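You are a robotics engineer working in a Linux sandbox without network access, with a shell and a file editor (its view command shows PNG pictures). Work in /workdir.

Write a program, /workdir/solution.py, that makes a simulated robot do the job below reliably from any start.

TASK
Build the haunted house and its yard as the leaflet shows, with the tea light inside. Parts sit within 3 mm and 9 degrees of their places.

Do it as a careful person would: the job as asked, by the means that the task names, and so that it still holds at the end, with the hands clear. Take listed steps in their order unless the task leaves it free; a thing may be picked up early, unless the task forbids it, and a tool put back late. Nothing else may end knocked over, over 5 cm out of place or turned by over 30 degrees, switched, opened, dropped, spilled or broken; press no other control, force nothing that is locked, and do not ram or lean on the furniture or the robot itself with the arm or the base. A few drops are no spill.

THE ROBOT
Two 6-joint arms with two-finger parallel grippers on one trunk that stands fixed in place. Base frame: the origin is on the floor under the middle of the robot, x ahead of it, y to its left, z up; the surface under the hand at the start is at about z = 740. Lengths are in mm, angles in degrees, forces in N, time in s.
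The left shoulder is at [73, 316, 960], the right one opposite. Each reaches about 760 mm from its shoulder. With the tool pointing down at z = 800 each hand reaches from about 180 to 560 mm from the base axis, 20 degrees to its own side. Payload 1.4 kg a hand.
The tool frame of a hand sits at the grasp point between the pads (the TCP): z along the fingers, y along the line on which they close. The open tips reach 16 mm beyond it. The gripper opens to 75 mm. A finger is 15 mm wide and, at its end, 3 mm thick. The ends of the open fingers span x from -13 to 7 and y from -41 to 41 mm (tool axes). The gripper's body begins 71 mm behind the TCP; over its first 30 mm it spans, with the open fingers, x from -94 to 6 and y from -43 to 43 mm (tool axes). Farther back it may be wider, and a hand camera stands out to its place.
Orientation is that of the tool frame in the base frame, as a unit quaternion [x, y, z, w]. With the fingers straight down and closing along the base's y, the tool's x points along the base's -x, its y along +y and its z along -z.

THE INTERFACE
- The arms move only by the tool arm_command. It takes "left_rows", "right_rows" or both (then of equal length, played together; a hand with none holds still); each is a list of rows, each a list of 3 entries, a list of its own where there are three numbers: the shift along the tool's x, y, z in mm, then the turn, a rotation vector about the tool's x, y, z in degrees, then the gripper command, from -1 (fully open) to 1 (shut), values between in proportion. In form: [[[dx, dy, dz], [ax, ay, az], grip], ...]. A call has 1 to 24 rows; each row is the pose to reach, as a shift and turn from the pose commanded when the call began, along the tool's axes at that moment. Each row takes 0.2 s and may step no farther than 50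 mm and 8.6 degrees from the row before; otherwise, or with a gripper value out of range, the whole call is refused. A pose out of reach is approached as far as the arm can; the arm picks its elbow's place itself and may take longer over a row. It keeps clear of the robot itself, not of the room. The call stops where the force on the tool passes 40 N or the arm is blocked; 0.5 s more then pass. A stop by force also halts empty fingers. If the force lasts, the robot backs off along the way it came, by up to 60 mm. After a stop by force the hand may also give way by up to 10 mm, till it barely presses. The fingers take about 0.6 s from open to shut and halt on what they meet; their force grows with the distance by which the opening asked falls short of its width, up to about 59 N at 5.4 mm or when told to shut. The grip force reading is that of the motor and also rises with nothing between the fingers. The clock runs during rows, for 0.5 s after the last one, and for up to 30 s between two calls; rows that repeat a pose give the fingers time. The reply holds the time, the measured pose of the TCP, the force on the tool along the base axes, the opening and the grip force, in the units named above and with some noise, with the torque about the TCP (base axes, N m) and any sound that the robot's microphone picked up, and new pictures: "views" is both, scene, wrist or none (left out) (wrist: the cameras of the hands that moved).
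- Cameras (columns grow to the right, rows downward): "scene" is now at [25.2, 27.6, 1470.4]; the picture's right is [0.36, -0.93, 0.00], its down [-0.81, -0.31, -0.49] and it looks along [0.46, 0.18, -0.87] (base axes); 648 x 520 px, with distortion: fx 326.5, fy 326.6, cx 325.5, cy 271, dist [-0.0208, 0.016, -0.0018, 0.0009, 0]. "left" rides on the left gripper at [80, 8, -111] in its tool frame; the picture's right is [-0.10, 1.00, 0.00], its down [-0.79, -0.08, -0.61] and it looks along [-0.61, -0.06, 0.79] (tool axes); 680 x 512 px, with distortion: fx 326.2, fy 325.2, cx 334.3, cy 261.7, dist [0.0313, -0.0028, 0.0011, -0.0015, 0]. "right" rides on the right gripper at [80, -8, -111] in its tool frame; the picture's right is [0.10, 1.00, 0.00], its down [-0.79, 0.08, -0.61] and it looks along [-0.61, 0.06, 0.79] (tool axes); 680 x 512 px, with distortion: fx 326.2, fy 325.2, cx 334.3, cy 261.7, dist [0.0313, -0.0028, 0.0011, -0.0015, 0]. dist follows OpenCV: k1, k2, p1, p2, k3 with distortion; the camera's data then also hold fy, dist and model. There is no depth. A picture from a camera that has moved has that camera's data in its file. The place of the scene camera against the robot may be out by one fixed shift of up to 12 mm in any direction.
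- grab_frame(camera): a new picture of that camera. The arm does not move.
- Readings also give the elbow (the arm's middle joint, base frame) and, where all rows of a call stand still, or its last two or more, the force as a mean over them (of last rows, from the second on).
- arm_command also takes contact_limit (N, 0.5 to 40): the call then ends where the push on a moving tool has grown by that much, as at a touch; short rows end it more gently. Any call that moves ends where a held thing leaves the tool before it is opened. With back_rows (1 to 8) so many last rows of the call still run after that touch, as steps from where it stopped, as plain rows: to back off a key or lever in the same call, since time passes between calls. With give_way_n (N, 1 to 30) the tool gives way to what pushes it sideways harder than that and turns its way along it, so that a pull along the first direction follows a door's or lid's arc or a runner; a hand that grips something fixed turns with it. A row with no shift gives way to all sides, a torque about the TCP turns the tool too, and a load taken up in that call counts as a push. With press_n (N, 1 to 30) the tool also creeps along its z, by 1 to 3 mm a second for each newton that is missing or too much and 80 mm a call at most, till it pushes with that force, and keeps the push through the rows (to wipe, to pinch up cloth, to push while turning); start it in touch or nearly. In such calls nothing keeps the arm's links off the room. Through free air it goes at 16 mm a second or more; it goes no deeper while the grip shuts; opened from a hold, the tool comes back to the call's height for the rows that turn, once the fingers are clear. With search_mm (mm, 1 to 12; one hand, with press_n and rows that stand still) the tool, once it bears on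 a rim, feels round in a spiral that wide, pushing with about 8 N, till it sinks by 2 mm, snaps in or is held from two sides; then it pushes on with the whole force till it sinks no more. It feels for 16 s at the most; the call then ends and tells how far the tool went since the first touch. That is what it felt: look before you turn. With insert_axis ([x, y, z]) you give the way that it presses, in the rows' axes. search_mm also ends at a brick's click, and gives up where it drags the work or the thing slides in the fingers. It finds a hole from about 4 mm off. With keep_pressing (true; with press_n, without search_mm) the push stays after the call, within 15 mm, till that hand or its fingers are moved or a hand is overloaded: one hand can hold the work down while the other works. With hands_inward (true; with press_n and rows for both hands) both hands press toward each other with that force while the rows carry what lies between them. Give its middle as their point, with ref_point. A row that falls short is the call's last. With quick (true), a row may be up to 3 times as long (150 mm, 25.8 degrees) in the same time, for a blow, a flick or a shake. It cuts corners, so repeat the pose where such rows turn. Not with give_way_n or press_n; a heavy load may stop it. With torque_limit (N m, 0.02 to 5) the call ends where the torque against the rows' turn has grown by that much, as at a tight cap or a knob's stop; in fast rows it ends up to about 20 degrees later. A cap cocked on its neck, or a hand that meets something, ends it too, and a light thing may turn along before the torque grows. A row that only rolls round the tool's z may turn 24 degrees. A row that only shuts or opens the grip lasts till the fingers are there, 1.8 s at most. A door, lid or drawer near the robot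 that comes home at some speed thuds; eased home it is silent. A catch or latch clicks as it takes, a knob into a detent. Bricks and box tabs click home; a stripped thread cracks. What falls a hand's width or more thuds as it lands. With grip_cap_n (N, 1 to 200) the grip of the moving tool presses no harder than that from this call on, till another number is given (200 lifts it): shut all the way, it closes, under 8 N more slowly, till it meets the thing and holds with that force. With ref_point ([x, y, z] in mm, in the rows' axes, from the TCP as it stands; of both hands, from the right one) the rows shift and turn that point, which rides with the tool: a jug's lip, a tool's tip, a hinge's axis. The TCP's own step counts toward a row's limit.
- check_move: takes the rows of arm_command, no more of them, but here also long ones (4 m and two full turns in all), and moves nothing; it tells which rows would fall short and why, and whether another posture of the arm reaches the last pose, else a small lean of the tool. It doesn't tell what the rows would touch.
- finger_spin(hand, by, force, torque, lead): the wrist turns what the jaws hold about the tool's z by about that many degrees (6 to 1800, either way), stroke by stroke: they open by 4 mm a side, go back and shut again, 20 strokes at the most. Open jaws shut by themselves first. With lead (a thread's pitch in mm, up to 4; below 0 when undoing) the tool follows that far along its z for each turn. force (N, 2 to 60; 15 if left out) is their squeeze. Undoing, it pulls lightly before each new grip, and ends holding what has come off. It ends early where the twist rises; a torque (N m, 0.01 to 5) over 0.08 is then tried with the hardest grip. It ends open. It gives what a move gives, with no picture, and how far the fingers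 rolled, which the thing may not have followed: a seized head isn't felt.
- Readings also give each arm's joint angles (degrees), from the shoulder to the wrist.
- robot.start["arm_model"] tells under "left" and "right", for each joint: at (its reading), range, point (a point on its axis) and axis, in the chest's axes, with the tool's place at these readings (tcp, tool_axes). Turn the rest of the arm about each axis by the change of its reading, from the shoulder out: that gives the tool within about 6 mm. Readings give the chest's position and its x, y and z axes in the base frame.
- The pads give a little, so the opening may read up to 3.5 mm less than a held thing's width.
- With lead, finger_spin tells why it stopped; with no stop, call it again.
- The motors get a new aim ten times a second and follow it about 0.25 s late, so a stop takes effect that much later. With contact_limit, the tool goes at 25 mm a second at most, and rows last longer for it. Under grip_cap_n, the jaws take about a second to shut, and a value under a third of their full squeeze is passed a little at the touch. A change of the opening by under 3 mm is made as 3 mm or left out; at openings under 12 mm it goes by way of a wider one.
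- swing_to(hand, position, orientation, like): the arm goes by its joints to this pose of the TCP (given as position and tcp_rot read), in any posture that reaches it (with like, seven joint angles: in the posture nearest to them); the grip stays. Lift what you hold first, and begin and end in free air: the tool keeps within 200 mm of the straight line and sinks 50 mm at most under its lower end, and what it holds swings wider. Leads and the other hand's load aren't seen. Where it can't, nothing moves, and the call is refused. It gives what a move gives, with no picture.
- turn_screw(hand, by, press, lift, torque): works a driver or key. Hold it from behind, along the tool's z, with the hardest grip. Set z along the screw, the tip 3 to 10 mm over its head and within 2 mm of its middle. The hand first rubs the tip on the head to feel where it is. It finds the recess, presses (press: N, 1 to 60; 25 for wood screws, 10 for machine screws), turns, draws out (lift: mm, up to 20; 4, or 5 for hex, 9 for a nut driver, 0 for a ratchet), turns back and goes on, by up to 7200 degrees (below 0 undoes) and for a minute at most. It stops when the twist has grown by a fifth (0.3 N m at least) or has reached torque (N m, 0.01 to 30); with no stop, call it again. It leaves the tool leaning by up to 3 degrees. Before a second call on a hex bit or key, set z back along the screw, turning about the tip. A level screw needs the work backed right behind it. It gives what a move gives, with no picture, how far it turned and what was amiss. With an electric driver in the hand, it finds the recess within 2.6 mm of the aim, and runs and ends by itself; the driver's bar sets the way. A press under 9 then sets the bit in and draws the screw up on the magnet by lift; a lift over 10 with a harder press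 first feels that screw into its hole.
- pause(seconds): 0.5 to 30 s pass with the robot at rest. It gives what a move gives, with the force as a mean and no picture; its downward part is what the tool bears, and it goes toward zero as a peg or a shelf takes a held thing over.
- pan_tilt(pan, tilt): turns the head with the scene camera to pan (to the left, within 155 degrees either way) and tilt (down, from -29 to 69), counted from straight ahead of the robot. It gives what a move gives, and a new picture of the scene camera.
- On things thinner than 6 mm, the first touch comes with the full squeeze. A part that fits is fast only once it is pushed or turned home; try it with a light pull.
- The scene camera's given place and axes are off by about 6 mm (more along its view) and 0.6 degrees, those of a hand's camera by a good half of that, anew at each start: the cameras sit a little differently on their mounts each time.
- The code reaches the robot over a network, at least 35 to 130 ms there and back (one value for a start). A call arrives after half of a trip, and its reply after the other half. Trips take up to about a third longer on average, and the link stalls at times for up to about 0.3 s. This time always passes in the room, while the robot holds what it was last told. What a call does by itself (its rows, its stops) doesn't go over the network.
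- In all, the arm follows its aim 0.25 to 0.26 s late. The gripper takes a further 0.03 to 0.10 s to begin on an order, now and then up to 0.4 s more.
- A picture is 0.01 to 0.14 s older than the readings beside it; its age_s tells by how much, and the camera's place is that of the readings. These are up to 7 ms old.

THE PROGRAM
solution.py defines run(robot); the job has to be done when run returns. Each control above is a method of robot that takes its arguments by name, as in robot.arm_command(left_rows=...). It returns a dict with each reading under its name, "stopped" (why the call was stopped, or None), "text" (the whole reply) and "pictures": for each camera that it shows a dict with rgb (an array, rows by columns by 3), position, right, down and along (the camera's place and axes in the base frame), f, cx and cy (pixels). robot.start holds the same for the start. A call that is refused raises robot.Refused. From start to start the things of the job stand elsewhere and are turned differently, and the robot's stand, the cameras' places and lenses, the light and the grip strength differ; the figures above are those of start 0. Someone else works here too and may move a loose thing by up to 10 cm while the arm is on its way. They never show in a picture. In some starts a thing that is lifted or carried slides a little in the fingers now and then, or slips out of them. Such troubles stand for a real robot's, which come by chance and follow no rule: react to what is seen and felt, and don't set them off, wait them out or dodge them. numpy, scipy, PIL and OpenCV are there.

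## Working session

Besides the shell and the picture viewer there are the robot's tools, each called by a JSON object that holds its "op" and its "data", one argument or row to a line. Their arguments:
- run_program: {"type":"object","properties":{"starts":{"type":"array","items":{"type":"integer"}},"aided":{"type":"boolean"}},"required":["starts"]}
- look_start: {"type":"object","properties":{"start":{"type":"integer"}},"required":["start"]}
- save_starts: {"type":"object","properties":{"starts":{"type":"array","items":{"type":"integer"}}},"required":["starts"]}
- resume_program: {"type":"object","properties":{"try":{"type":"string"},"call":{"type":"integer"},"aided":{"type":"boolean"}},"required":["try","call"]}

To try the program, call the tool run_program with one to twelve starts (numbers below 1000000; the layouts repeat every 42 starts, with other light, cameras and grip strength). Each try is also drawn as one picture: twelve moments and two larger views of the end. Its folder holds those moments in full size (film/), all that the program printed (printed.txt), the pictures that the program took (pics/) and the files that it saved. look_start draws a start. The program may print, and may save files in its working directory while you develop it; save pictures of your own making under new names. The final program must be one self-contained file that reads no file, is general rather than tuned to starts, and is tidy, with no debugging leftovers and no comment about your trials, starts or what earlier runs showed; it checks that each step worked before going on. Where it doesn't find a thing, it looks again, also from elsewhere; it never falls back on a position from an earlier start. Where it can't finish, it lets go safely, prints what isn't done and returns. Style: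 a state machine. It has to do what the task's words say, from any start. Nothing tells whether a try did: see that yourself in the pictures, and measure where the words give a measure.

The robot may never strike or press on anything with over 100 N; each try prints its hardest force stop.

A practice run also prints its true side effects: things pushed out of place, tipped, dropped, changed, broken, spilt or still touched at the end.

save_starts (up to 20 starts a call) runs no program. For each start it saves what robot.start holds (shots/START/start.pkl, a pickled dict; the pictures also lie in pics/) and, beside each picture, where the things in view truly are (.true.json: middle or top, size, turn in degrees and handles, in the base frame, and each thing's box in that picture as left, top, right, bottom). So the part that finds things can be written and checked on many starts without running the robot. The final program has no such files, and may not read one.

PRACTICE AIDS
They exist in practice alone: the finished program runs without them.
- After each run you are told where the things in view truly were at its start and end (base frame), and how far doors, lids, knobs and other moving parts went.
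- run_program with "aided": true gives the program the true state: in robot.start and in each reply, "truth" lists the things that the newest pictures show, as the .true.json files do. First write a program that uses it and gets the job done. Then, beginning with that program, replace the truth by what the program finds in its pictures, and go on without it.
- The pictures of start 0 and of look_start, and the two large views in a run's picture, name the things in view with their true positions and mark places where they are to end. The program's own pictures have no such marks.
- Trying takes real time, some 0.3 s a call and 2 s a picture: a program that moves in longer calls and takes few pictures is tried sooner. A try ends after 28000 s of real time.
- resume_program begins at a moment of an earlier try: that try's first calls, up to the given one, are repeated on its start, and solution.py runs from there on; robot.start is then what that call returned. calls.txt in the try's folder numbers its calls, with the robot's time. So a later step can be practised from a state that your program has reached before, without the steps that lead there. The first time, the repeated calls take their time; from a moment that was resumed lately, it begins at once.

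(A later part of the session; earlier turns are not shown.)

```bash
cd /workdir/dev/src; cat 10_geometry.py 20_models.py 25_bodies.py
```

```text
import copy
import itertools
import math
from collections import Counter
from dataclasses import dataclass, replace
from functools import lru_cache

import cv2
import numpy as np
from scipy.sparse.csgraph import dijkstra
from scipy.spatial import ConvexHull
from scipy.spatial.transform import Rotation

# --------------------------------------------------------------------------
# Poses (4 x 4 matrices; mm and degrees)
# --------------------------------------------------------------------------


def turn(axis, degrees):
    """Turn about a coordinate axis; an array of angles gives an array of poses."""
    angle = np.radians(degrees)
    i, j = (axis + 1) % 3, (axis + 2) % 3
    T = np.zeros(np.shape(angle) + (4, 4))
    T[..., axis, axis] = T[..., 3, 3] = 1
    T[..., i, i] = T[..., j, j] = np.cos(angle)
    T[..., j, i] = np.sin(angle)
    T[..., i, j] = -T[..., j, i]
    return T


def shift(x=0.0, y=0.0, z=0.0):
    T = np.eye(4)
    T[:3, 3] = x, y, z
    return T


def twist(v):
    """Pose from a shift and a rotation vector (six numbers, or rows of six)."""
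    v = np.asarray(v, float)
    T = np.zeros(v.shape[:-1] + (4, 4))
    if v.ndim == 1:
        T[:3, :3] = cv2.Rodrigues(np.radians(v[3:]))[0]
    else:
        T[:, :3, :3] = Rotation.from_rotvec(v[:, 3:], degrees=True).as_matrix()
    T[..., :3, 3] = v[..., :3]
    T[..., 3, 3] = 1
    return T


def untwist(T):
    vector = Rotation.from_matrix(T[..., :3, :3]).as_rotvec(degrees=True)
    return np.concatenate([T[..., :3, 3], vector], -1)


inv = np.linalg.inv


def apply(T, points):
    """Points (n, 3) moved by a pose, or by each of an array of poses."""
    return np.asarray(points, float) @ np.swapaxes(T[..., :3, :3], -1, -2) + T[..., None, :3, 3]


def norm(v):
    return np.linalg.norm(v, axis=-1)


def unit(v):
    return v / np.maximum(norm(v), 1e-9)[..., None]


def gap(A, B):
    """Distance and angle between two poses."""
    d = untwist(inv(A) @ B)
    return norm(d[..., :3]), norm(d[..., 3:])


def heading(T):
    return math.degrees(math.atan2(T[1, 0], T[0, 0]))


def flat(x, y, z, yaw):
    return shift(x, y, z) @ turn(2, yaw)


# --------------------------------------------------------------------------
# The robot
# --------------------------------------------------------------------------

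SIDE = {"left": 1.0, "right": -1.0}
OTHER = {"left": "right", "right": "left"}
SHOULDER = np.array([60.0, 300.0, 960.0])
SHOULDER_OUT, UPPER_ARM, FOREARM, ELBOW_OUT, WRIST = 20.0, 264.0, 245.0, 60.0, 73.7
HAND = np.array([44.1, 0.0, 166.5])
JOINT_RANGE = np.array([[-148, 173], [-88, 118], [2, 175], [-88, 88], [2, 178], [-118, 118.0]])
FULL_OPENING = 75.0
DOWN = turn(1, 180)


def links(hand, q):
    """Frames of the six joints and of the tool, for one posture or rows of them."""
    s, q = SIDE[hand], np.asarray(q, float)
    steps = (shift(*SHOULDER * (1, s, 1)) @ turn(2, -s * q[..., 0]),
             shift(x=SHOULDER_OUT) @ turn(1, q[..., 1]),
             shift(z=UPPER_ARM) @ turn(1, q[..., 2]),
             shift(-ELBOW_OUT, 0, FOREARM) @ turn(1, q[..., 3]),
             shift(z=WRIST) @ turn(0, s * (90 - q[..., 4])),
             turn(2, -s * q[..., 5]),
             shift(*HAND))
    frames = [steps[0]]
    for step in steps[1:]:
        frames.append(frames[-1] @ step)
    return frames


def forward(hand, q):
    return links(hand, q)[-1]


def backward(hand, T):
    """Joint angles for a tool pose or an array of them; NaN where it is too far."""
    s = SIDE[hand]
    wrist = T[..., :3, 3] - T[..., :3, :3] @ HAND - SHOULDER * (1, s, 1)
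    azimuth = np.degrees(np.arctan2(wrist[..., 1], wrist[..., 0]))
    local = turn(2, -azimuth) @ T
    pitch = np.degrees(np.arctan2(local[..., 0, 2], local[..., 2, 2])) % 360
    lean = np.degrees(np.arcsin(np.clip(-local[..., 1, 2], -1, 1)))
    rest = turn(0, -lean) @ turn(1, -pitch) @ local
    roll = np.degrees(np.arctan2(rest[..., 1, 0], rest[..., 0, 0]))
    out = norm(wrist[..., :2]) - SHOULDER_OUT - WRIST * np.sin(np.radians(pitch))
    up = wrist[..., 2] - WRIST * np.cos(np.radians(pitch))
    fore = math.hypot(FOREARM, ELBOW_OUT)
    cosine = (out**2 + up**2 - UPPER_ARM**2 - fore**2) / (2 * UPPER_ARM * fore)
    bend = np.arccos(np.where(abs(cosine) <= 1, cosine, np.nan))
    shoulder = np.degrees(np.arctan2(out, up) - np.arctan2(fore * np.sin(bend), UPPER_ARM + fore * cosine))
    elbow = np.degrees(bend + math.atan2(ELBOW_OUT, FOREARM))
    return np.stack([-s * azimuth, shoulder, elbow, pitch - shoulder - elbow, 90 - s * lean, -s * roll], -1)


def slack(q):
    """Degrees left to the nearest joint stop or to a stretched elbow; negative out of reach."""
    room = np.minimum(q - JOINT_RANGE[:, 0], JOINT_RANGE[:, 1] - q).min(-1)
    return np.nan_to_num(np.minimum(room, (q[..., 2] - 20) / 2), nan=-90.0)


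def hand_weight_torques(hand, q):
    frames = links(hand, q)
    middle = apply(frames[-1], [(-35, 0, -110)])[0]
    axes = [frames[j][:3, 1] for j in (1, 2, 3)] + [-SIDE[hand] * frames[4][:3, 0]]
    return np.array([axis @ np.cross(middle - frames[j + 1][:3, 3], (0, 0, -0.012))
                     for j, axis in enumerate(axes)])


def camera_mount(hand):
    return shift(80.4, 7.9 * SIDE[hand], -111.3) @ turn(2, 90 + 5.6 * SIDE[hand]) @ turn(0, -37.76)
# --------------------------------------------------------------------------
# The kit: every piece is a few extruded outlines
# --------------------------------------------------------------------------

TABLE_Z, BOARD, THICK, TAB, SLOT = 740.0, 12.0, 4.0, 7.7, 4.6


class Prism:
    """An outline with holes, extruded from `low` to `high` along the z of its frame.

    Cut edges are burnt dark. `face` tells how the faces look: "dark", "light" (lighter than
    anything seen in their holes), "lit" (lighter than all around), "painted" or "hidden".
    """

    CELL = 0.5

    def __init__(self, outline, low, high, face="painted", holes=(), frame=None, step=2.0, burnt=True):
        self.outline = np.asarray(outline, float)
        self.holes = [np.asarray(h, float)[::-1] for h in holes]
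        self.low, self.high, self.face, self.burnt = low, high, face, burnt
        self.frame = np.eye(4) if frame is None else frame
        rims = [self._rim(self.outline, step)] + [self._rim(h, 2.0) for h in self.holes]
        self.points, self.normals, self.lengths = (np.concatenate(x) for x in zip(*rims))
        self.in_hole = np.arange(len(self.points)) >= len(rims[0][0])
        self.box = np.array([np.r_[self.outline.min(0), low], np.r_[self.outline.max(0), high]])
        self.origin = self.box[0, :2] - 30
        size = np.int32((self.box[1, :2] + 30 - self.origin) / self.CELL)
        solid = np.zeros(size[::-1], np.uint8)
        cv2.fillPoly(solid, [np.int32(np.round((self.outline - self.origin) / self.CELL * 16))], 1, shift=4)
        self.field = self.CELL * (cv2.distanceTransform(1 - solid, cv2.DIST_L2, 5)
                                  - cv2.distanceTransform(solid, cv2.DIST_L2, 5) + solid)

    @staticmethod
    def _rim(corners, step):
        points, normals, lengths = [], [], []
        for a, b in zip(corners, np.roll(corners, -1, 0)):
            length = norm(b - a)
            if length < 1.2:
                continue
            along = (b - a) / length
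            count = max(1, round((length - 1.5) / step))
            at = 0.75 + (np.arange(count) + 0.5) * (length - 1.5) / count
            points += list(a + at[:, None] * along)
            normals += [(along[1], -along[0])] * count
            lengths += [length / count] * count
        return np.array(points), np.array(normals), np.array(lengths)

    def distance(self, points):
        """Signed distance of points given in the prism's frame."""
        cells = (points[..., :2] - self.origin) / self.CELL
        kept = np.clip(cells, 0, np.array(self.field.shape[::-1]) - 1.0)
        index = np.int32(kept + 0.5)
        side = self.field[index[..., 1], index[..., 0]] + 0.8 * self.CELL * norm(cells - kept)
        level = np.maximum(self.low - points[..., 2], points[..., 2] - self.high)
        return np.where((side > 0) & (level > 0), np.hypot(side, level), np.maximum(side, level))

    def hides(self, points, eye, margin):
        """Which of the points lie behind this prism, seen from the eye (all in its frame)."""
        first, last = ray_in_box(points, eye, self.box + [[-margin], [margin]])
        hit = np.flatnonzero(first < last)
        hidden = np.zeros(len(points), bool)
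        at = first[hit, None] + (last - first)[hit, None] * np.linspace(0.02, 0.98, 16)
        probes = points[hit, None] + at[..., None] * (eye - points[hit])[:, None]
        hidden[hit] = self.distance(probes).min(1) < margin
        return hidden

    def edges(self, eye):
        """Edges facing the eye: points, tangents, way to the brighter side, whether that is known, length."""
        facing = ((eye[:2] - self.points) * self.normals).sum(1) > 0
        out = np.c_[self.normals, np.zeros(len(facing))]
        along = np.cross((0, 0, 1.0), out)
        found = []
        for level, up in ((self.low, -1.0), (self.high, 1.0)):
            points = np.c_[self.points, np.full(len(facing), level)]
            if (eye[2] - level) * up <= 0:
                keep, bright, known = facing & ~self.in_hole, np.tile((0, 0, up), (len(out), 1)), self.burnt
            elif self.face == "dark":
                keep, bright, known = ~facing, out, True
            else:
                keep, bright = np.ones_like(facing), -out
                known = (facing & self.burnt) | (self.in_hole & (self.face == "light")) | (self.face == "lit")
            known = np.broadcast_to(known, keep.shape)
            found.append((points[keep], along[keep], bright[keep], known[keep], self.lengths[keep]))
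        sides = unit(np.roll(self.outline, -1, 0) - self.outline) @ [[0, -1], [1, 0]]
        before = np.roll(sides, 1, 0)
        sight = eye[:2] - self.outline
        convex = before[:, 0] * sides[:, 1] - before[:, 1] * sides[:, 0] > 0
        grazed = np.flatnonzero(convex & ((sight * sides).sum(1) * (sight * before).sum(1) < 0))
        count = max(3, round((self.high - self.low) / 2))
        for part in (np.arange(count) + 1) / (count + 1):
            n = len(grazed)
            found.append((np.c_[self.outline[grazed], np.full(n, self.low + part * (self.high - self.low))],
                          np.tile((0, 0, 1.0), (n, 1)), np.c_[(sides + before)[grazed], np.zeros(n)],
                          np.full(n, self.burnt), np.full(n, 2.0)))
        return [np.concatenate(x) for x in zip(*found)]


def ray_in_box(points, eye, box):
    """The stretch of each way from a point (0) to the eye (1) that lies in a box."""
    way = eye - points
    way = np.where(abs(way) < 1e-9, 1e-9, way)
    a, b = (box[0] - points) / way, (box[1] - points) / way
    return np.maximum(np.minimum(a, b).max(-1), 0), np.minimum(np.maximum(a, b).min(-1), 1)


def mirrored(half):
    """A closed outline from its right half, listed from the bottom up."""
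    return list(half) + [(-x, z) for x, z in reversed(half) if x > 1e-6]


def arc(x, y, rx, ry, first, last, count):
    return [(x + rx * math.cos(a), y + ry * math.sin(a)) for a in np.radians(np.linspace(first, last, count))]


def circle(x, y, r, count=24):
    return arc(x, y, r, r, 0, 360 - 360 / count, count)


def oblong(x, y, width, depth):
    return [(x + i * width / 2, y + j * depth / 2) for i, j in ((-1, -1), (1, -1), (1, 1), (-1, 1))]


def tab(half):
    return [(half - 1.5, 0), (half, 1.5), (half, TAB)]


def slit(x, mouth, end):
    """A cross-lap slit with a flared mouth, from left to right."""
    flare = mouth + math.copysign(2.3, end - mouth)
    return [(x - 3.6, mouth), (x - 2.3, flare), (x - 2.3, end), (x + 2.3, end), (x + 2.3, flare), (x + 3.6, mouth)]


def plate(outline, face="painted", holes=()):
    """An upright plate: x along it, y across it, z up from its foot."""
    return [Prism(outline, -THICK / 2, THICK / 2, face, holes, turn(0, 90))]


def gable(half_tab, holes):
    return plate(mirrored(tab(half_tab) + slit(42, TAB, 42.7) + [
        (54, TAB), (54, 77.7), (35.8, 93.9), (39.2, 97.7), (39, 99.8), (29.7, 108.1), (27.6, 108.2),
        (24.2, 104.2), (3.4, 122.7), (2.3, 120.7), (2.3, 110.7)]), holes=holes)


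SHAPES = {
    "wall": plate(mirrored(tab(19) + [(54, TAB), (54, 77.7)] + slit(42, 77.7, 42.4)[::-1])),
    "door gable": gable(23, [[(-10.7, 13.5), (10.7, 13.5)] + arc(0, 44.5, 10.7, 10.7, 0, 180, 7)]),
    "window gable": gable(15, [circle(0, 85.7, 9.2, 14)]),
    "ridge": plate([(-63.5, 0)] + slit(-52, 0, 10.8) + slit(32, 0, 10.8) + [(63.5, 0), (63.5, 39)]
                   + slit(52, 39, 27.2)[::-1]
                   + [p for x in (30.8, 16.5, 2.2, -12.1) for p in ((x + 4.3, 39), (x, 44.5), (x - 4.3, 39))]
                   + [(-26, 39), (-26, 56.6), (-23, 56.6), (-23, 63), (-47, 63), (-47, 56.6), (-44, 56.6),
                      (-44, 39), (-63.5, 39)]),
    "bat": plate(mirrored(slit(0, 0, 11.8)[3:] + [
        (8.3, 0), (11, 11.4), (19.4, 9.2), (23.4, 16), (31.8, 15), (36.8, 24.4), (28.2, 36.6), (16.4, 37.8),
        (9.2, 31.4), (7.2, 42), (3, 35.8)]), "dark"),
    "forked tree": plate(mirrored(tab(10) + [
        (15.5, TAB), (9.4, 20.5), (9.4, 57.5), (24, 77), (32, 83), (34.3, 86.5), (32, 89.5), (25, 87), (25, 109),
        (21, 111), (17.5, 109), (17, 80), (6.5, 65.5), (3.8, 65), (2.3, 62), (2.3, 37.5)]), "dark"),
    "tall tree": plate(mirrored(slit(0, 0, 30.5)[3:] + [
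        (16.5, 0), (9.5, 16), (9.5, 68), (20, 79.5), (30, 81), (32, 84.5), (29.5, 87.5), (19, 85.5), (8.6, 76),
        (6.4, 91), (19.3, 106.5), (18, 110.5), (14.7, 110.3), (5.6, 100), (3.6, 122)]), "dark"),
    "fence": plate(mirrored(tab(27.2) + [(36.5, TAB)] + [
        p for x in (32, 19.2, 6.4) for p in ((x + 4.5, 39), (x + 4.5, 40.7), (x, 46.7), (x - 4.5, 40.7), (x - 4.5, 39))])),
    "ghost": plate(mirrored(tab(12) + [(18.5, TAB), (16.2, 35), (25, 42), (26, 45.5), (23, 48.5), (14.7, 45.3)]
                            + arc(0, 51.5, 14.5, 14.5, 0, 90, 6))),
    "pumpkin": plate(mirrored(tab(15.7) + arc(7, 25, 18, 19, -55, 90, 9) + [(3.3, 43.6), (3.3, 52)])),
    "gravestone": plate(mirrored(tab(7.5) + [(13.5, TAB)] + arc(0, 34.2, 13.5, 13.5, 0, 90, 6))),
}

HOUSE = (-35.0, 42.0)
BASE_SLOTS = [(-35, 84, 30.6, SLOT), (-35, 0, 46.6, SLOT), (-77, 42, SLOT, 38.6), (7, 42, SLOT, 38.6),
              (74, 55, 20.6, SLOT), (48, -18, 15.6, SLOT), (92, -18, 15.6, SLOT), (22, -58, 32, SLOT),
              (70, -96, 55, SLOT), (-70, -96, 55, SLOT), (-85, -52, 24.6, SLOT)]
SHAPES["base"] = [Prism(oblong(0, 0, 228, 220), -BOARD, 0, "light",
                        [oblong(*s) for s in BASE_SLOTS] + [circle(*HOUSE, 20.3)], step=6)]

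ROOF_SLOPE, DORMER = 41.63, 16.0
SHAPES["roof board"] = [  # x down the slope from the slots' middle, z up from the underside
    Prism([(-32.1, -52)] + [p for y in np.arange(-45.5, 46, 13) for p in arc(36.9, y, 6.5, 6.5, -90, 60, 6)]
          + [(36.9, 52), (-32.1, 52)], 0, THICK, "dark", [oblong(0, y, 15.6, SLOT) for y in (-42, 42)]),
    Prism(oblong(1, 0, 26, 24), THICK, THICK + DORMER, "hidden"),
    Prism(oblong(1, 0, 23, 21), THICK + DORMER, THICK + DORMER + 0.1, "lit")]
SHAPES["tea light"] = [Prism(circle(0, 0, 19, 32), 0, 18, "lit", burnt=False),
                       Prism(circle(0, 0, 4.5, 10), 18, 37, "hidden")]
SHAPES["rack"] = [Prism(oblong(0, 0, 260, 290), -BOARD, 0, step=6)]


@lru_cache(maxsize=None)
def kind_of(name):
    return next(kind for kind in SHAPES if kind in name)


def skin_of(kind):
    """Points on a piece's edges."""
    return np.concatenate([apply(prism.frame, np.c_[rim, np.full(len(rim), level)])
                           for prism in SHAPES[kind] for level in (prism.low, prism.high)
                           for rim in (prism.outline, prism.points[~prism.in_hole][::2])])


SKINS = {kind: skin_of(kind) for kind in SHAPES}


# --------------------------------------------------------------------------
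# The room that the robot takes up
# --------------------------------------------------------------------------


class Hull:
    """A convex solid, given by its corners."""

    def __init__(self, corners, spacing):
        self.corners = np.array(corners, float)
        hull = ConvexHull(self.corners)
        self.planes = np.unique(hull.equations.round(4), axis=0)
        dense = []
        for a, b, c in self.corners[hull.simplices]:
            n = int(max(norm(b - a), norm(c - a), norm(c - b)) * 3 / spacing) + 1
            dense += [a + (b - a) * i / n + (c - a) * j / n for i in range(n + 1) for j in range(n + 1 - i)]
        dense = np.array(dense)
        skin, far = list(self.corners), norm(dense[:, None] - self.corners).min(1)
        while far.max() > 0.7 * spacing:
            skin.append(dense[far.argmax()])
            far = np.minimum(far, norm(dense - skin[-1]))
        self.skin = np.array(skin)

    def distance(self, points):
        return (points @ self.planes[:, :3].T + self.planes[:, 3]).max(-1)

    def hides(self, points, eye, margin):
        here = points @ self.planes[:, :3].T + self.planes[:, 3] - margin
        there = self.planes[:, :3] @ eye + self.planes[:, 3] - margin
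        cut = here / np.where(here == there, 1e-9, here - there)
        first = np.where(here > 0, np.where(there > 0, 2, cut), 0).max(1)
        return first < np.where((here <= 0) & (there > 0), cut, 1).min(1)


def block(x, y, z):
    return [(i, j, k) for i in x for j in y for k in z]


FINGER_CUTS = [block((-5, 6.5), (0, 2.5), (15.5,)), block((-22, 6.5), (0, 6), (-9,)),
               block((-58, 6.5), (0, 23), (-52,)), block((-94, 6.5), (0, 29), (-71,))]
FINGER = [Hull(a + b, spacing) for a, b, spacing in zip(FINGER_CUTS, FINGER_CUTS[1:], (5, 9, 13))]
HOUSING = [Hull(block((-94, 6), (-46, 46), (-101, -66)), 14),
           Hull([(x, y, z) for x, y in circle(-44, 0, 36, 8) for z in (-175, -101)], 20)]
CAMERA_BOX = block((-15, 15), (-15, 15), (-28, 2))
CAMERA = {hand: [Hull(apply(camera_mount(hand), CAMERA_BOX), 12),
                 Hull(block((-10,), (-6, 8), (-140, -124)) + list(apply(camera_mount(hand), block((-8, 8), (-8, 8), (-14,)))), 16)]
          for hand in SIDE}


def hand_solids(hand, opening):
    """The hand's solids, each with its frame in the tool's."""
    jaws = [np.diag([1.0, side, 1, 1]) @ shift(y=opening / 2) for side in (1, -1)]
    return [(hull, jaw) for jaw in jaws for hull in FINGER] + [(hull, np.eye(4)) for hull in HOUSING + CAMERA[hand]]


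@lru_cache(maxsize=64)
def hand_skin(hand, opening):
    return np.concatenate([apply(frame, hull.skin) for hull, frame in hand_solids(hand, opening)])


ARM_BALLS = ([(1, (0, 0, z), 42) for z in (0, 55, 110, 165, 215)] + [(2, (0, 0, 0), 55), (2, (-55, 0, 15), 55)]
             + [(2, (-60, 0, z), 42) for z in (70, 115, 160, 200)] + [(3, (0, 0, 0), 48), (3, (0, 0, 36), 48), (3, (-58, 0, 70), 44), (4, (0, 0, 0), 42)])
ARM_RADII = np.array([radius for _, _, radius in ARM_BALLS], float)


def arm_balls(frames):
    return np.stack([apply(frames[link], [point])[..., 0, :] for link, point, _ in ARM_BALLS], -2)
```

```bash
cd /workdir/dev/src; cat 28_kit.py 30_belief.py
```

```text
# --------------------------------------------------------------------------
# The leaflet, and how each piece can be held
# --------------------------------------------------------------------------

TOP, RACK_DEPTH, RECESS_DEPTH = TABLE_Z + BOARD, 8.0, 8.0


@dataclass(eq=False)
class Spot:
    """Somewhere for a piece to sit."""
    board: str
    place: np.ndarray  # in the board's frame
    joint: str = "slot"  # or "lap", "pegs", "recess", "flat"
    stroke: float = TAB  # from where the piece first meets its mates to its place
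    mates: tuple = ()


def rack_slots(rack, places):
    return {name: Spot(rack, flat(x, y, -RACK_DEPTH, yaw), "slot", RACK_DEPTH) for name, (x, y, yaw) in places.items()}


STOCK = rack_slots("left rack", {
    "door gable": (-68, 105, 0), "window gable": (68, 105, 0), "forked tree": (-60, 20, 0), "tall tree": (60, 20, 0),
    "left wall": (-68, -55, 0), "right wall": (68, -55, 0), "ridge": (-54.3, -120, 180), "bat": (80, -120, 0),
}) | rack_slots("right rack", {
    "left gravestone": (-105, 30, 0), "ghost": (-35, 30, 0), "right gravestone": (30, 30, 0), "pumpkin": (98, 30, 0),
    "left fence": (-60, 100, 0), "right fence": (60, 100, 0)})

RACKS, WALLS, GABLES = ("left rack", "right rack"), ("left wall", "right wall"), ("window gable", "door gable")
ROOFS = ("left roof board", "right roof board")
LOOSE = ROOFS + ("tea light",)
ON_SLOPE = turn(1, ROOF_SLOPE) @ shift(x=40.3)
LEAFLET = {  # in the order of its steps
    "tea light": Spot("base", flat(*HOUSE, -RECESS_DEPTH, 0), "recess", RECESS_DEPTH),
    "left wall": Spot("base", flat(-77, 42, -TAB, 90)),
    "right wall": Spot("base", flat(7, 42, -TAB, 90)),
    "window gable": Spot("base", flat(-35, 84, -TAB, 0), "lap", 70, WALLS),
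    "door gable": Spot("base", flat(-35, 0, -TAB, 0), "lap", 70, WALLS),
    "ridge": Spot("base", flat(-35, 32, 92.2, -90), "lap", 22.8, GABLES),
    "left roof board": Spot("base", flat(*HOUSE, 118, 180) @ ON_SLOPE, "pegs", 6.5, GABLES),
    "right roof board": Spot("base", flat(*HOUSE, 118, 0) @ ON_SLOPE, "pegs", 6.5, GABLES),
    "bat": Spot("base", flat(-35, -20, 107.6, 0), "lap", 23.6, ("ridge",)),
    "forked tree": Spot("base", flat(74, 55, -TAB, 0)),
    "tall tree": Spot("base", flat(74, 55, 0, 90), "lap", 57.3, ("forked tree",)),
    "pumpkin": Spot("base", flat(22, -58, -TAB, 0)),
    "ghost": Spot("base", flat(-85, -52, -TAB, 0)),
    "left gravestone": Spot("base", flat(48, -18, -TAB, 0)),
    "right gravestone": Spot("base", flat(92, -18, -TAB, 0)),
    "left fence": Spot("base", flat(-70, -96, -TAB, 0)),
    "right fence": Spot("base", flat(70, -96, -TAB, 0)),
}


def poses_at(spot, name):
    """The poses, in the board's frame, in which a piece sits rightly at a spot."""
    if kind_of(name) == "tea light":
        yaws = range(0, 360, 45)
    elif spot.joint == "flat":
        yaws = range(0, 360, 90)
    else:
        yaws = (0,) if spot is LEAFLET[name] and kind_of(name) in ("ridge", "roof board") else (0, 180)
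    return [spot.place @ turn(2, yaw) for yaw in yaws]


def half_foot(name):
    """Half the length of the part of a plate that stands in a slot."""
    outline = SHAPES[kind_of(name)][0].outline
    return outline[outline[:, 1] < 3, 0].max()


FINGERTIP, PAD = 15.5, 5.0  # beyond the tool's point
PAD_PLACES = {  # where the middle of the pads may lie on each plate, the best first
    "wall": [(0, 56)], "door gable": [(0, 95), (0, 75)], "window gable": [(0, 102), (0, 66)],
    "ridge": [(-10, 24), (10, 24)], "bat": [(-14, 26), (14, 26)], "forked tree": [(0, 48), (0, 56), (0, 36)],
    "tall tree": [(0, 88), (0, 98)], "fence": [(0, 29)], "ghost": [(0, 46), (0, 55), (0, 34)],
    "pumpkin": [(0, 30), (0, 35)], "gravestone": [(0, 31), (0, 38)],
}


@dataclass
class Grasp:
    pose: np.ndarray  # of the tool, in the piece's frame
    width: float
    cost: float


def face_grasps(pads):
    return [Grasp(shift(x, 0, z) @ turn(1, tilt) @ turn(2, flip) @ DOWN @ shift(z=-PAD), THICK, (tilt / 45)**2 + 0.2 * rank)
            for rank, (x, z) in enumerate(pads) for tilt in range(-70, 71, 10) for flip in (0, 180)]


def side_grasps(x, y, lowest, sides, tilts):
    """Grasps of an upright block by its sides (closing direction: width), with the fingertips above a level."""
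    grasps = []
    for (yaw, width), tilt, flip in itertools.product(sides.items(), tilts, (0, 180)):
        aslant = math.sin(math.radians(tilt))
        grasps.append(Grasp(flat(x, y, lowest + 6.5 * abs(aslant), yaw) @ shift(x=-5 * aslant) @ turn(1, tilt)
                            @ turn(2, flip) @ DOWN @ shift(z=-FINGERTIP), width, (tilt / 35)**2))
    return grasps


GRASPS = {kind: face_grasps(pads) for kind, pads in PAD_PLACES.items()}
GRASPS["roof board"] = side_grasps(1, 0, THICK + 1.5, {0: 24, 90: 26}, range(-40, 41, 10))
GRASPS["tea light"] = side_grasps(0, 0, RECESS_DEPTH + 0.5, {0: 38, 30: 38, 60: 38, 90: 38, 120: 38, 150: 38}, (-30, -15, 0, 15, 30))
GRASPS["base"] = (side_grasps(-84.2, 42, -6.5, {90: 59.6}, range(-40, 41, 10))
                  + side_grasps(-35, 85.7, -6.5, {0: 48.6}, range(-40, 41, 10)))


def hooking(name, joint, side):
    """How a piece is led into a tight joint: it leans, so that one edge dips in, and is drawn against the far wall.

    Gives that edge in the piece's frame, the way to draw it along y, the lean and the dip of the leading corner.
    """
    if joint == "pegs":
        return np.array([0, 44.0 * side, 0]), -side, -12.0 * side, 0.0
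    if joint == "recess":
        return np.array([0, 19.0 * side, 0]), side, -9.0 * side, 0.0
    half = half_foot(name) - 1.5
    return np.array([half, 2.0 * side, 0]), side, -16.0 * side, math.degrees(0.8 / half)


def leaning(edge, lean, dip, offset):
    """A piece's pose, relative to its upright pose at the joint's mouth, when it leans about an edge."""
    return shift(*(edge + offset)) @ turn(0, lean) @ turn(1, dip) @ shift(*-edge)
# --------------------------------------------------------------------------
# What is known: one Kalman filter over the arms' errors and the things' poses
# --------------------------------------------------------------------------

ARM_ERRORS = {  # block: spread before anything is seen
    "stand": [2.5, 2.5, 1.5, 0.2, 0.2, 0.3],
    "zero": [0.7, 1.0, 1.0, 2.0, 2.0, 3.0],
    "gain": [0.15, 0.3, 0.2, 0.25, 0.25, 0.15],
    "sag": [0.1, 0.15, 0.4, 0.5],
    "wobble": [0.04, 0.04, 0.05, 0.15, 0.1, 0.12],
    "mount": [2.3, 2.0, 4.5, 0.3, 0.3, 0.3],
}
MIDDLE_POSTURE = np.array([0, 40, 70, 60, 90, 0.0])
BACKLASH = 0.125


@dataclass
class Thing:
    kind: str
    parent: str  # a thing, a hand or None for the room
    nominal: np.ndarray


@dataclass
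class ArmState:
    reading: np.ndarray = None
    joints: np.ndarray = None
    opening: float = FULL_OPENING
    force: np.ndarray = None
    play: float = 0.0  # how far the first joint's link trails its motor


class Belief:
    def __init__(self):
        self.blocks, self.x, self.P = {}, np.zeros(0), np.zeros((0, 0))
        self.things, self.keep_out = {}, []
        self.arms = {hand: ArmState() for hand in SIDE}
        for hand in SIDE:
            for block, spread in ARM_ERRORS.items():
                self.restart((hand, block), spread)
        self.restart(("scene", "mount"), [7, 7, 10, 0.6, 0.6, 0.6])

    def restart(self, key, spread):
        if key not in self.blocks:
            self.blocks[key] = np.arange(len(spread)) + len(self.x)
            self.x, self.P = np.pad(self.x, (0, len(spread))), np.pad(self.P, (0, len(spread)))
        at = self.blocks[key]
        self.x[at] = self.P[at] = self.P[:, at] = 0
        self.P[at, at] = np.square(spread)

    def loosen(self, name, spread, frame=np.eye(4)):
        """Allow for a small move of a thing, along and about the axes of a frame within it."""
        at = self.blocks[name]
        moves = untwist(frame @ twist(0.01 * np.diag(spread)) @ inv(frame)) * 100
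        self.P[np.ix_(at, at)] += moves.T @ moves

    def spread(self, name):
        at = self.blocks[name]
        return np.sqrt(self.P[at, at])

    def put(self, name, parent, pose, spread):
        """Believe a thing to be at a pose in its parent's frame."""
        self.things[name] = Thing(kind_of(name), parent, pose)
        self.restart(name, spread)

    def attach(self, name, parent, spread):
        self.put(name, parent, inv(self.pose(parent)) @ self.pose(name), spread)

    def children(self, parent):
        return [name for name, thing in self.things.items() if thing.parent == parent]

    def read(self, reply):
        for hand, arm in self.arms.items():
            if hand + "_position" not in reply:
                continue
            reading = shift(*reply[hand + "_position"])
            reading[:3, :3] = Rotation.from_quat(reply[hand + "_tcp_rot"]).as_matrix()
            joints = np.delete(np.array(reply[hand + "_joint angles"], float), 2)
            if arm.joints is not None:
                self._follow(hand, joints - arm.joints)
            arm.reading, arm.joints = reading, joints
            arm.opening = reply[hand + "_grip_width"]
            arm.force = np.array(reply[hand + "_contact_force"], float)

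    def _follow(self, hand, moved):
        """A moving arm takes up its backlash and forgets its last small errors."""
        arm = self.arms[hand]
        arm.play = float(np.clip(arm.play - moved[0], -BACKLASH, BACKLASH))
        kept = np.exp(-np.maximum(abs(moved) - 0.1, 0) / 3 - max(norm(moved) - 0.2, 0) / 25)
        at = self.blocks[hand, "wobble"]
        self.x[at] *= kept
        self.P[at] *= kept[:, None]
        self.P[:, at] *= kept
        self.P[at, at] += (1 - kept**2) * np.square(ARM_ERRORS["wobble"])

    def zeros(self, hand):
        return self.x[self.blocks[hand, "zero"]]

    def correction(self, hand, q, x=None, play=0.0):
        """The pose that turns a tool reading at this posture into the tool's true pose."""
        x = self.x if x is None else x
        part = {block: x[..., self.blocks[hand, block]] for block in ARM_ERRORS}
        true = q + part["zero"] + part["wobble"] + part["gain"] * np.radians(q - MIDDLE_POSTURE)
        true[..., 0] += play
        true[..., 1:5] += part["sag"] * hand_weight_torques(hand, q)
        shoulder = shift(*SHOULDER * (1, SIDE[hand], 1))
        return shoulder @ twist(part["stand"]) @ inv(shoulder) @ forward(hand, true) @ inv(forward(hand, q))

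    def pose(self, name, x=None):
        """True pose of a thing or a tool in the room; rows of states give an array of poses."""
        x = self.x if x is None else x
        if name is None:
            return np.eye(4)
        if name in SIDE:
            arm = self.arms[name]
            return self.correction(name, arm.joints, x, arm.play) @ arm.reading
        return self.pose(self.things[name].parent, x) @ self.local(name, x)

    def local(self, name, x=None):
        return self.things[name].nominal @ twist((self.x if x is None else x)[..., self.blocks[name]])

    def mount(self, hand, x=None):
        return camera_mount(hand) @ twist((self.x if x is None else x)[..., self.blocks[hand, "mount"]])

    def camera(self, picture, x=None):
        x = self.x if x is None else x
        if picture.camera in SIDE:
            return self.pose(picture.camera, x) @ self.mount(picture.camera, x)
        return picture.given @ twist(x[..., self.blocks["scene", "mount"]])

    def reading_for(self, hand, true):
        """What the arm reads when its tool is truly at this pose."""
        reading = true
        for _ in range(3):
            q = backward(hand, reading)
            if np.isnan(q).any():
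                q = self.arms[hand].joints if reading is true else last
            reading, last = inv(self.correction(hand, q, play=self.arms[hand].play)) @ true, q
        return reading

    def predict(self, relation):
        """A pose that depends on the state: its value, Jacobian and covariance."""
        poses = relation(np.vstack([self.x, self.x + 1e-3 * np.eye(len(self.x))]))
        H = untwist(inv(poses[0]) @ poses[1:]).T / 1e-3
        return poses[0], H, H @ self.P @ H.T + np.diag([1e-3] * 3 + [1e-4] * 3)

    def learn(self, relation, H, prior, found, posterior):
        """Take over the pose and covariance that a measurement gave for a relation."""
        gain = self.P @ H.T @ inv(prior)
        for _ in range(3):
            self.x = self.x + gain @ untwist(inv(relation(self.x)) @ found)
        self.P = self.P - gain @ (prior - posterior) @ gain.T
        self.P = (self.P + self.P.T) / 2
```

```bash
cd /workdir/dev/src; cat 35_room.py 40_vision.py
```

```text
# --------------------------------------------------------------------------
# The room at one moment: what is in the way of a hand or of a camera
# --------------------------------------------------------------------------

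FAR = 30.0  # clearances are not told apart beyond this
ROBOT_BOXES = np.array([[(-90, -450, 780), (185, 450, 860)], [(-70, -30, 860), (10, 50, 1600)]], float)
HOME = np.array([-8, -5, 100, 62, 90, -8.0])


def box_distance(points, box):
    beyond = np.maximum(box[0] - points, points - box[1])
    return norm(np.maximum(beyond, 0)) + np.minimum(beyond.max(-1), 0)


class Room:
    def __init__(self, belief):
        self.belief = belief
        self.poses = {name: belief.pose(name) for name in belief.things}
        self.tools = {hand: belief.pose(hand) for hand in SIDE}
        self.postures = {hand: arm.joints for hand, arm in belief.arms.items()}
        self.openings = {hand: arm.opening for hand, arm in belief.arms.items()}
        self.loads = {hand: belief.children(hand) for hand in SIDE}
        self.keep_out = list(belief.keep_out)

    def suppose(self, hand, tool, opening=None):
        """Imagine a hand, with its load, at another pose."""
        for name in self.loads[hand]:
            self.poses[name] = tool @ inv(self.tools[hand]) @ self.poses[name]
        self.tools[hand], self.postures[hand] = tool, backward(hand, tool)
        self.openings[hand] = self.openings[hand] if opening is None else opening
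        return self

    def solids(self, skip=()):
        return [(name, prism, pose @ prism.frame) for name, pose in self.poses.items() if name not in skip
                for prism in SHAPES[kind_of(name)]]

    def distances(self, points, skip=()):
        """Distance of each point (n, 3) to the things and to the table."""
        least = np.minimum(points[:, 2] - TABLE_Z, FAR)
        for _, prism, frame in self.solids(skip):
            corners = apply(frame, block(*prism.box.T))
            low, high = corners.min(0) - FAR, corners.max(0) + FAR
            near = np.flatnonzero(points[:, 2] < high[2])
            near = near[((points[near] > low) & (points[near] < high)).all(1)]
            least[near] = np.minimum(least[near], prism.distance(apply(inv(frame), points[near])))
        return least

    def clearance(self, hand, tools, opening=None, skip=(), alone=False, rough=False):
        """Least room round an arm, its hand and its load, for each of an array of tool poses."""
        opening = self.openings[hand] if opening is None else opening
        skin = np.concatenate([hand_skin(hand, opening)] + [
            apply(inv(self.tools[hand]) @ self.poses[name], SKINS[kind_of(name)]) for name in self.loads[hand]])
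        skip = [*skip, *self.loads[hand], *(self.loads[OTHER[hand]] if alone else ())]
        points = apply(tools, skin[::3] if rough else skin)
        least = self.distances(points.reshape(-1, 3), skip).reshape(points.shape[:2]).min(1)
        few = points[:, ::1 if rough else 3]
        balls = arm_balls(links(hand, np.nan_to_num(backward(hand, tools))))
        boxes = [(np.eye(4), box) for box in ROBOT_BOXES] + self.keep_out
        for frame, box in boxes:
            least = np.minimum(least, box_distance(apply(inv(frame), few), box).min(1))
        for frame, box in boxes + [(frame, prism.box) for _, prism, frame in self.solids(skip)]:
            least = np.minimum(least, (box_distance(apply(inv(frame), balls[:, 2:]), box) - ARM_RADII[2:]).min(1))
        own = norm(few[:, :, None] - balls[:, None, :10]) - ARM_RADII[:10] + 10
        least = np.minimum(least, own.min((1, 2)))
        return least if alone else np.minimum(least, self._from_other_arm(hand, few, balls))

    def _from_other_arm(self, hand, points, balls):
        other = OTHER[hand]
        theirs = arm_balls(links(other, self.postures[other]))
        apart = norm(balls[:, :, None] - theirs) - ARM_RADII[:, None] - ARM_RADII
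        least = np.minimum(apart.min((1, 2)), (norm(points[:, :, None] - theirs) - ARM_RADII).min((1, 2)))
        for hull, frame in hand_solids(other, self.openings[other]):
            back = inv(self.tools[other] @ frame)
            least = np.minimum(least, hull.distance(apply(back, points)).min(1))
            least = np.minimum(least, (hull.distance(apply(back, balls)) - ARM_RADII).min(1))
        return least - 10

    def hidden(self, points, eye, camera, skip=(), snug=()):
        """Which points an eye does not see. Things in `snug` may touch the points."""
        hidden = np.zeros(len(points), bool)
        for name, prism, frame in self.solids(skip):
            back = inv(frame)
            hidden |= prism.hides(apply(back, points), apply(back, [eye])[0], -0.35 if name in snug else 1.0)
        for box in ROBOT_BOXES[:1]:
            hidden |= np.less(*ray_in_box(points, eye, box))
        for hand in SIDE:
            for hull, frame in hand_solids(hand, self.openings[hand])[:-2 if hand == camera else None]:
                back = inv(self.tools[hand] @ frame)
                hidden |= hull.hides(apply(back, points), apply(back, [eye])[0], 1.0 if hand == camera else 2.5)
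            balls = arm_balls(links(hand, self.postures[hand])) - eye
            ways = points - eye
            along = np.clip(ways @ balls.T / (ways**2).sum(1)[:, None], 0, 1)
            hidden |= (norm(along[..., None] * ways[:, None] - balls) < ARM_RADII).any(1)
        return hidden

    def edges_seen(self, name, view, camera, lens):
        """The edges of a thing that a camera at the pose `view` shows."""
        pose = self.poses[name]
        edges = facing_edges(SHAPES[kind_of(name)], (inv(pose) @ view)[:3, 3])
        points = apply(inv(view) @ pose, edges.points)
        edges = edges[lens.shows(lens.project(points)) & (points[:, 2] > 30)]
        snug = [self.belief.things[name].parent]
        return edges[~self.hidden(apply(pose, edges.points), view[:3, 3], camera, [name], snug)]

    def route(self, hand, goal, rng, margin=14.0):
        """Postures that lead to the goal with room to spare, or None."""
        ends = np.array([self.postures[hand], goal])
        tools = forward(hand, ends)
        lean = self.belief.correction(hand, ends[0])
        at_ends = self.clearance(hand, lean @ tools)

        def free(a, b):
            count = int(way_length(hand, a, b) / 14) + 2
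            way = forward(hand, a + np.linspace(0, 1, count)[:, None] * (b - a))
            need = np.minimum(margin, np.min([at_ends[i] - 2 + 0.15 * gap(tools[i], way)[0] for i in (0, 1)], 0))
            return all((self.clearance(hand, lean @ way[k::3]) >= need[k::3]).all() for k in range(min(3, count)))

        nodes = [*ends, HOME]
        for q, tool in zip(ends, tools):
            nodes += [q - (0, lift, 0, 0, 0, 0) for lift in (7, 18, 35)]
            nodes += [backward(hand, T) for T in (shift(z=40) @ tool, shift(z=100) @ tool, tool @ shift(z=-50))]
        known = {}
        for _ in range(4):
            nodes = nodes[:2] + [q for q in nodes[2:] if slack(q) > 2]
            way = lazy_search(np.array(nodes), free, known)
            if way is not None:
                return [nodes[i] for i in way[1:]]
            more = ends[rng.integers(0, 2, 40)] + rng.normal(0, 18, (40, 6)) - (0, 15, 0, 0, 0, 0)
            more = more[slack(more) > 2]
            nodes += list(more[self.clearance(hand, lean @ forward(hand, more)) > margin][:8])
        return None


def way_length(hand, a, b):
    """About how far the hand's farthest point goes between two postures."""
    distances, angles = gap(*(lambda way: (way[:-1], way[1:]))(forward(hand, a + np.linspace(0, 1, 5)[:, None] * (b - a))))
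    return distances.sum() + 1.5 * angles.sum()


def lazy_search(nodes, free, known, most=40):
    """Shortest way from node 0 to node 1; only the links that it would use are checked."""
    lengths = norm((nodes[:, None] - nodes) * (1, 1, 1, 0.6, 0.6, 0.4)) + 5
    for _ in range(most):
        for (i, j), is_free in known.items():
            lengths[i, j] = lengths[j, i] = lengths[i, j] if is_free else np.inf
        costs, before = dijkstra(lengths, indices=0, return_predecessors=True)
        if np.isinf(costs[1]):
            return None
        way = [1]
        while way[0] != 0:
            way.insert(0, before[way[0]])
        for link in (tuple(sorted(pair)) for pair in zip(way, way[1:])):
            if link not in known:
                known[link] = free(nodes[link[0]], nodes[link[1]])
            if not known[link]:
                break
        else:
            return way
    return None
# --------------------------------------------------------------------------
# Seeing: the models' edges are fitted to the edges in a picture
# --------------------------------------------------------------------------


class Lens:
    def __init__(self, data):
        self.focal = np.array([data["f"], data.get("fy", data["f"])], float)
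        self.centre = np.array([data["cx"], data["cy"]], float)
        self.dist = np.array(data.get("dist", np.zeros(5)), float)
        self.size = np.array(data["rgb"].shape[1::-1])

    def project(self, points):
        """Pixels of points given in the camera's frame."""
        depth = np.maximum(points[..., 2], 1.0)
        x, y = np.clip(points[..., 0] / depth, -2, 2), np.clip(points[..., 1] / depth, -2, 2)
        k1, k2, p1, p2, k3 = self.dist
        r = x * x + y * y
        radial = 1 + r * (k1 + r * (k2 + r * k3))
        return self.centre + self.focal * np.stack([x * radial + 2 * p1 * x * y + p2 * (r + 2 * x * x),
                                                    y * radial + p1 * (r + 2 * y * y) + 2 * p2 * x * y], -1)

    def shows(self, pixels, border=5):
        return ((pixels > border) & (pixels < self.size - 1 - border)).all(-1)


class Picture(Lens):
    def __init__(self, camera, data):
        super().__init__(data)
        self.camera = camera
        u, _, v = np.linalg.svd(np.array([data["right"], data["down"], data["along"]], float).T)
        self.given = shift(*data["position"])
        self.given[:3, :3] = u @ v
        self.rgb = cv2.GaussianBlur(np.asarray(data["rgb"], np.float32), (0, 0), 0.7)
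        self.light = (self.rgb.mean(2) + self.rgb.max(2)) / 2
        self._maps = {}

    def sample(self, image, pixels):
        pixels = pixels.astype(np.float32)
        return cv2.remap(image, pixels[..., 0], pixels[..., 1], cv2.INTER_CUBIC, borderMode=cv2.BORDER_REPLICATE)

    def edge_maps(self, blur):
        """Nearness to an edge: eight maps by the way it brightens, eight for colour edges of either way."""
        if not self._maps:
            level = cv2.GaussianBlur(self.light, (0, 0), 2) + 40
            dx, dy = (cv2.Sobel(np.dstack([self.light, self.rgb]), -1, *d, scale=1 / 8) / level[..., None]
                      for d in ((1, 0), (0, 1)))
            maps = []
            for angle in np.radians(np.arange(0, 180, 45)):
                across = dx * math.cos(angle) + dy * math.sin(angle)
                clean = abs(across) - 0.8 * abs(dy * math.cos(angle) - dx * math.sin(angle))
                maps.append((clean[..., 0] * (across[..., 0] > 0), clean[..., 0] * (across[..., 0] < 0),
                             clean[..., 1:].max(2)))
            order = [m[k] for k in (0, 1, 2) for m in maps]
            self._maps[0] = [np.uint8(np.clip(m / 0.06 - 0.2, 0, 1) * 255) for m in order]
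        if blur not in self._maps:
            disc = cv2.getStructuringElement(cv2.MORPH_ELLIPSE, (2 * (blur // 2) + 1,) * 2)
            near = [cv2.GaussianBlur(cv2.dilate(m, disc), (0, 0), blur / 2) for m in self._maps[0]]
            near = [cv2.addWeighted(m, 0.5, cv2.blur(m, (6 * blur + 15,) * 2), -0.3, 80) for m in near]
            self._maps[blur] = np.array(near + near[8:])
        return self._maps[blur]


@dataclass
class Edges:
    """Sample points on a model's edges, in the model's frame."""
    points: np.ndarray
    tangents: np.ndarray
    bright: np.ndarray
    known: np.ndarray
    lengths: np.ndarray

    def __getitem__(self, keep):
        return Edges(*(values[keep] for values in vars(self).values()))

    def __len__(self):
        return len(self.points)

    @staticmethod
    def join(several):
        return Edges(*(np.concatenate(x) for x in zip(*(vars(e).values() for e in several))))

    def moved(self, T):
        R = T[:3, :3].T
        return Edges(apply(T, self.points), self.tangents @ R, self.bright @ R, self.known, self.lengths)

    def in_picture(self, lens, T):
        """Pixels, unit normals toward the brighter side, and weights by length in the picture."""
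        pixels = lens.project(apply(T, self.points))
        along = (lens.project(apply(T, self.points + 0.1 * self.tangents)) - pixels) * 10
        normals = unit(along @ [[0, 1], [-1, 0]])
        side = ((lens.project(apply(T, self.points + 0.1 * self.bright)) - pixels) * normals).sum(-1)
        return pixels, normals * np.where(side < 0, -1, 1)[..., None], np.minimum(norm(along) * self.lengths / 3, 1.5)


def facing_edges(shape, eye):
    """A shape's edges that the shape itself does not hide from an eye in its frame."""
    edges = Edges.join([Edges(*prism.edges(apply(inv(prism.frame), [eye])[0])).moved(prism.frame)
                        for prism in shape if prism.face != "hidden"])
    for prism in shape:
        back = inv(prism.frame)
        edges = edges[~prism.hides(apply(back, edges.points), apply(back, [eye])[0], -0.35)]
    return edges


def finger_edges(opening):
    """The outlines of the two fingertips as the hand's own camera sees them, in the tool's frame."""
    rows = []
    for side in (1, -1):
        for a, b, bright in (((6.5, 2.3, 13), (6.5, 5.6, -9), (0, 1, 0)), ((-5.4, 0, 12.8), (-30, 0, -20.4), (0, -1, 0)),
                             ((6.5, 0.5, 14.5), (6.5, 1.7, 14.5), (0, 0, 1))):
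            a, b = (np.multiply(np.add(p, (0, opening / 2, 0)), (1, side, 1)) for p in (a, b))
            for part in np.linspace(0, 1, max(4, int(norm(b - a) / 2))):
                rows.append((a + part * (b - a), unit(b - a), np.multiply(bright, (1.0, side, 1)), True, 2.0))
    return Edges(*(np.array(x) for x in zip(*rows)))


def edge_scores(picture, edges, poses, blur, most=160):
    """How well the edges lie on the picture's, for each of an array of poses (model in camera)."""
    edges = edges[np.unique(np.linspace(0, len(edges) - 1, most).astype(int))]
    maps, scores = picture.edge_maps(blur), []
    for some in np.array_split(poses, 1 + len(poses) // 500):
        alike = some if np.ptp(some[:, :3, :3], axis=0).max() > 0.4 else some[:1]
        _, normals, weights = edges.in_picture(picture, alike)
        bins = np.int32(np.round(np.arctan2(normals[..., 1], normals[..., 0]) / (math.pi / 4))) % 8 + 8 * ~edges.known
        pixels = picture.project(apply(some, edges.points))
        index = np.int32(np.clip(pixels, 0, picture.size - 1) + 0.49)
        found = (maps[bins, index[..., 1], index[..., 0]] - 80.0) / 127 * picture.shows(pixels, 1)
        scores.append((found * weights).sum(1) / weights.sum(1))
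    return np.concatenate(scores)


def pixel_jacobian(picture, edges, T):
    """Pixels per unit of a twist of the model, shaped (point, 2, 6)."""
    moved = picture.project(apply(T @ twist(np.vstack([np.zeros(6), 0.01 * np.eye(6)])), edges.points))
    return np.moveaxis(moved[1:] - moved[0], 0, -1) / 0.01


def coarse_fit(picture, edges, T, prior, rng):
    """The twist, within the prior's spread, that brings the edges near the picture's."""
    J = pixel_jacobian(picture, edges, T)
    doubt = math.sqrt(np.einsum("nia,ab,nib->n", J, prior, J).mean())
    best, spread, unlikely = np.zeros(6), 1.7 * prior, inv(prior)
    for blur in (b for b in (8, 4, 2, 2) if doubt > 0.55 * b):
        tries = rng.multivariate_normal(best, spread, int(np.clip(25 * doubt**2, 500, 5000)), method="eigh")
        tries[0] = best
        scores = edge_scores(picture, edges, T @ twist(tries), blur)
        scores -= 0.003 * np.einsum("na,ab,nb->n", tries, unlikely, tries)
        best = tries[np.argmax(scores)]
        spread = inv(unlikely + np.einsum("nia,nib->ab", J, J) / len(edges) / (0.45 * blur)**2)
        doubt = min(doubt, 2.0 * blur)
    return best


@dataclass
class Fit:
    pose: np.ndarray  # model in camera
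    covariance: np.ndarray
    share: float  # of the expected edges that were found
    amount: float  # of edge that was found
    surprise: float  # squared distance from what was expected, in standard deviations
    found: bool = False

    def __bool__(self):
        return bool(self.found)


def edge_offsets(picture, edges, pixels, normals, reach):
    """For each sample the places of the two clearest edges along its normal, and their clearness."""
    steps = np.arange(-reach - 1, reach + 1.01, 0.5)
    probes = pixels[:, None] + steps[:, None] * normals[:, None]
    light, colour = picture.sample(picture.light, probes), picture.sample(picture.rgb, probes)
    slope = np.where(edges.known[:, None], light[:, 2:] - light[:, :-2], norm(colour[:, 2:] - colour[:, :-2]) / 1.5)
    clear = slope / (light.mean(1, keepdims=True) + 40)
    before, here, after = slope[:, :-2], slope[:, 1:-1], slope[:, 2:]
    peaks = np.where((here >= before) & (here > after), clear[:, 1:-1], 0)
    places = steps[2:-2] + 0.25 * (before - after) / np.minimum(before - 2 * here + after, -1e-6)
    order = np.argsort(-peaks, 1)[:, :2]
    peaks = np.take_along_axis(peaks, order, 1)
    peaks[:, 1] *= peaks[:, 1] > 0.35 * peaks[:, 0]
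    return np.take_along_axis(places, order, 1), np.clip(peaks / 0.04 - 0.7, 0, 1) * picture.shows(pixels, 3)[:, None]


def fine_fit(picture, edges, T, prior, start):
    """Robust least squares of the edge distances, from the twist `start` on."""
    d, unlikely = start.copy(), inv(prior)
    for reach, width in ((4, 1.5), (3, 0.8), (2.5, 0.6)):
        pixels, normals, weights = edges.in_picture(picture, T @ twist(d))
        J = np.einsum("ni,nia->na", normals, pixel_jacobian(picture, edges, T @ twist(d)))
        places, clear = edge_offsets(picture, edges, pixels, normals, reach)
        step = np.zeros(6)
        for _ in range(6):
            misses = places - (J @ step)[:, None]
            belief = clear / (1 + (misses / width)**2)**1.5
            pick = np.arange(len(edges)), belief.argmax(1)
            w = weights * belief[pick] / (0.35 + weights.sum() / 300)
            information = (J.T * w) @ J
            step = np.linalg.solve(information + unlikely, (J.T * w) @ places[pick] - unlikely @ d)
        d = untwist(twist(d) @ twist(step))
    amount = (weights * clear[pick] * (abs(misses[pick]) < 1.2)).sum()
    return Fit(T @ twist(d), inv(information + unlikely), amount / weights.sum(), amount, d @ unlikely @ d)
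```

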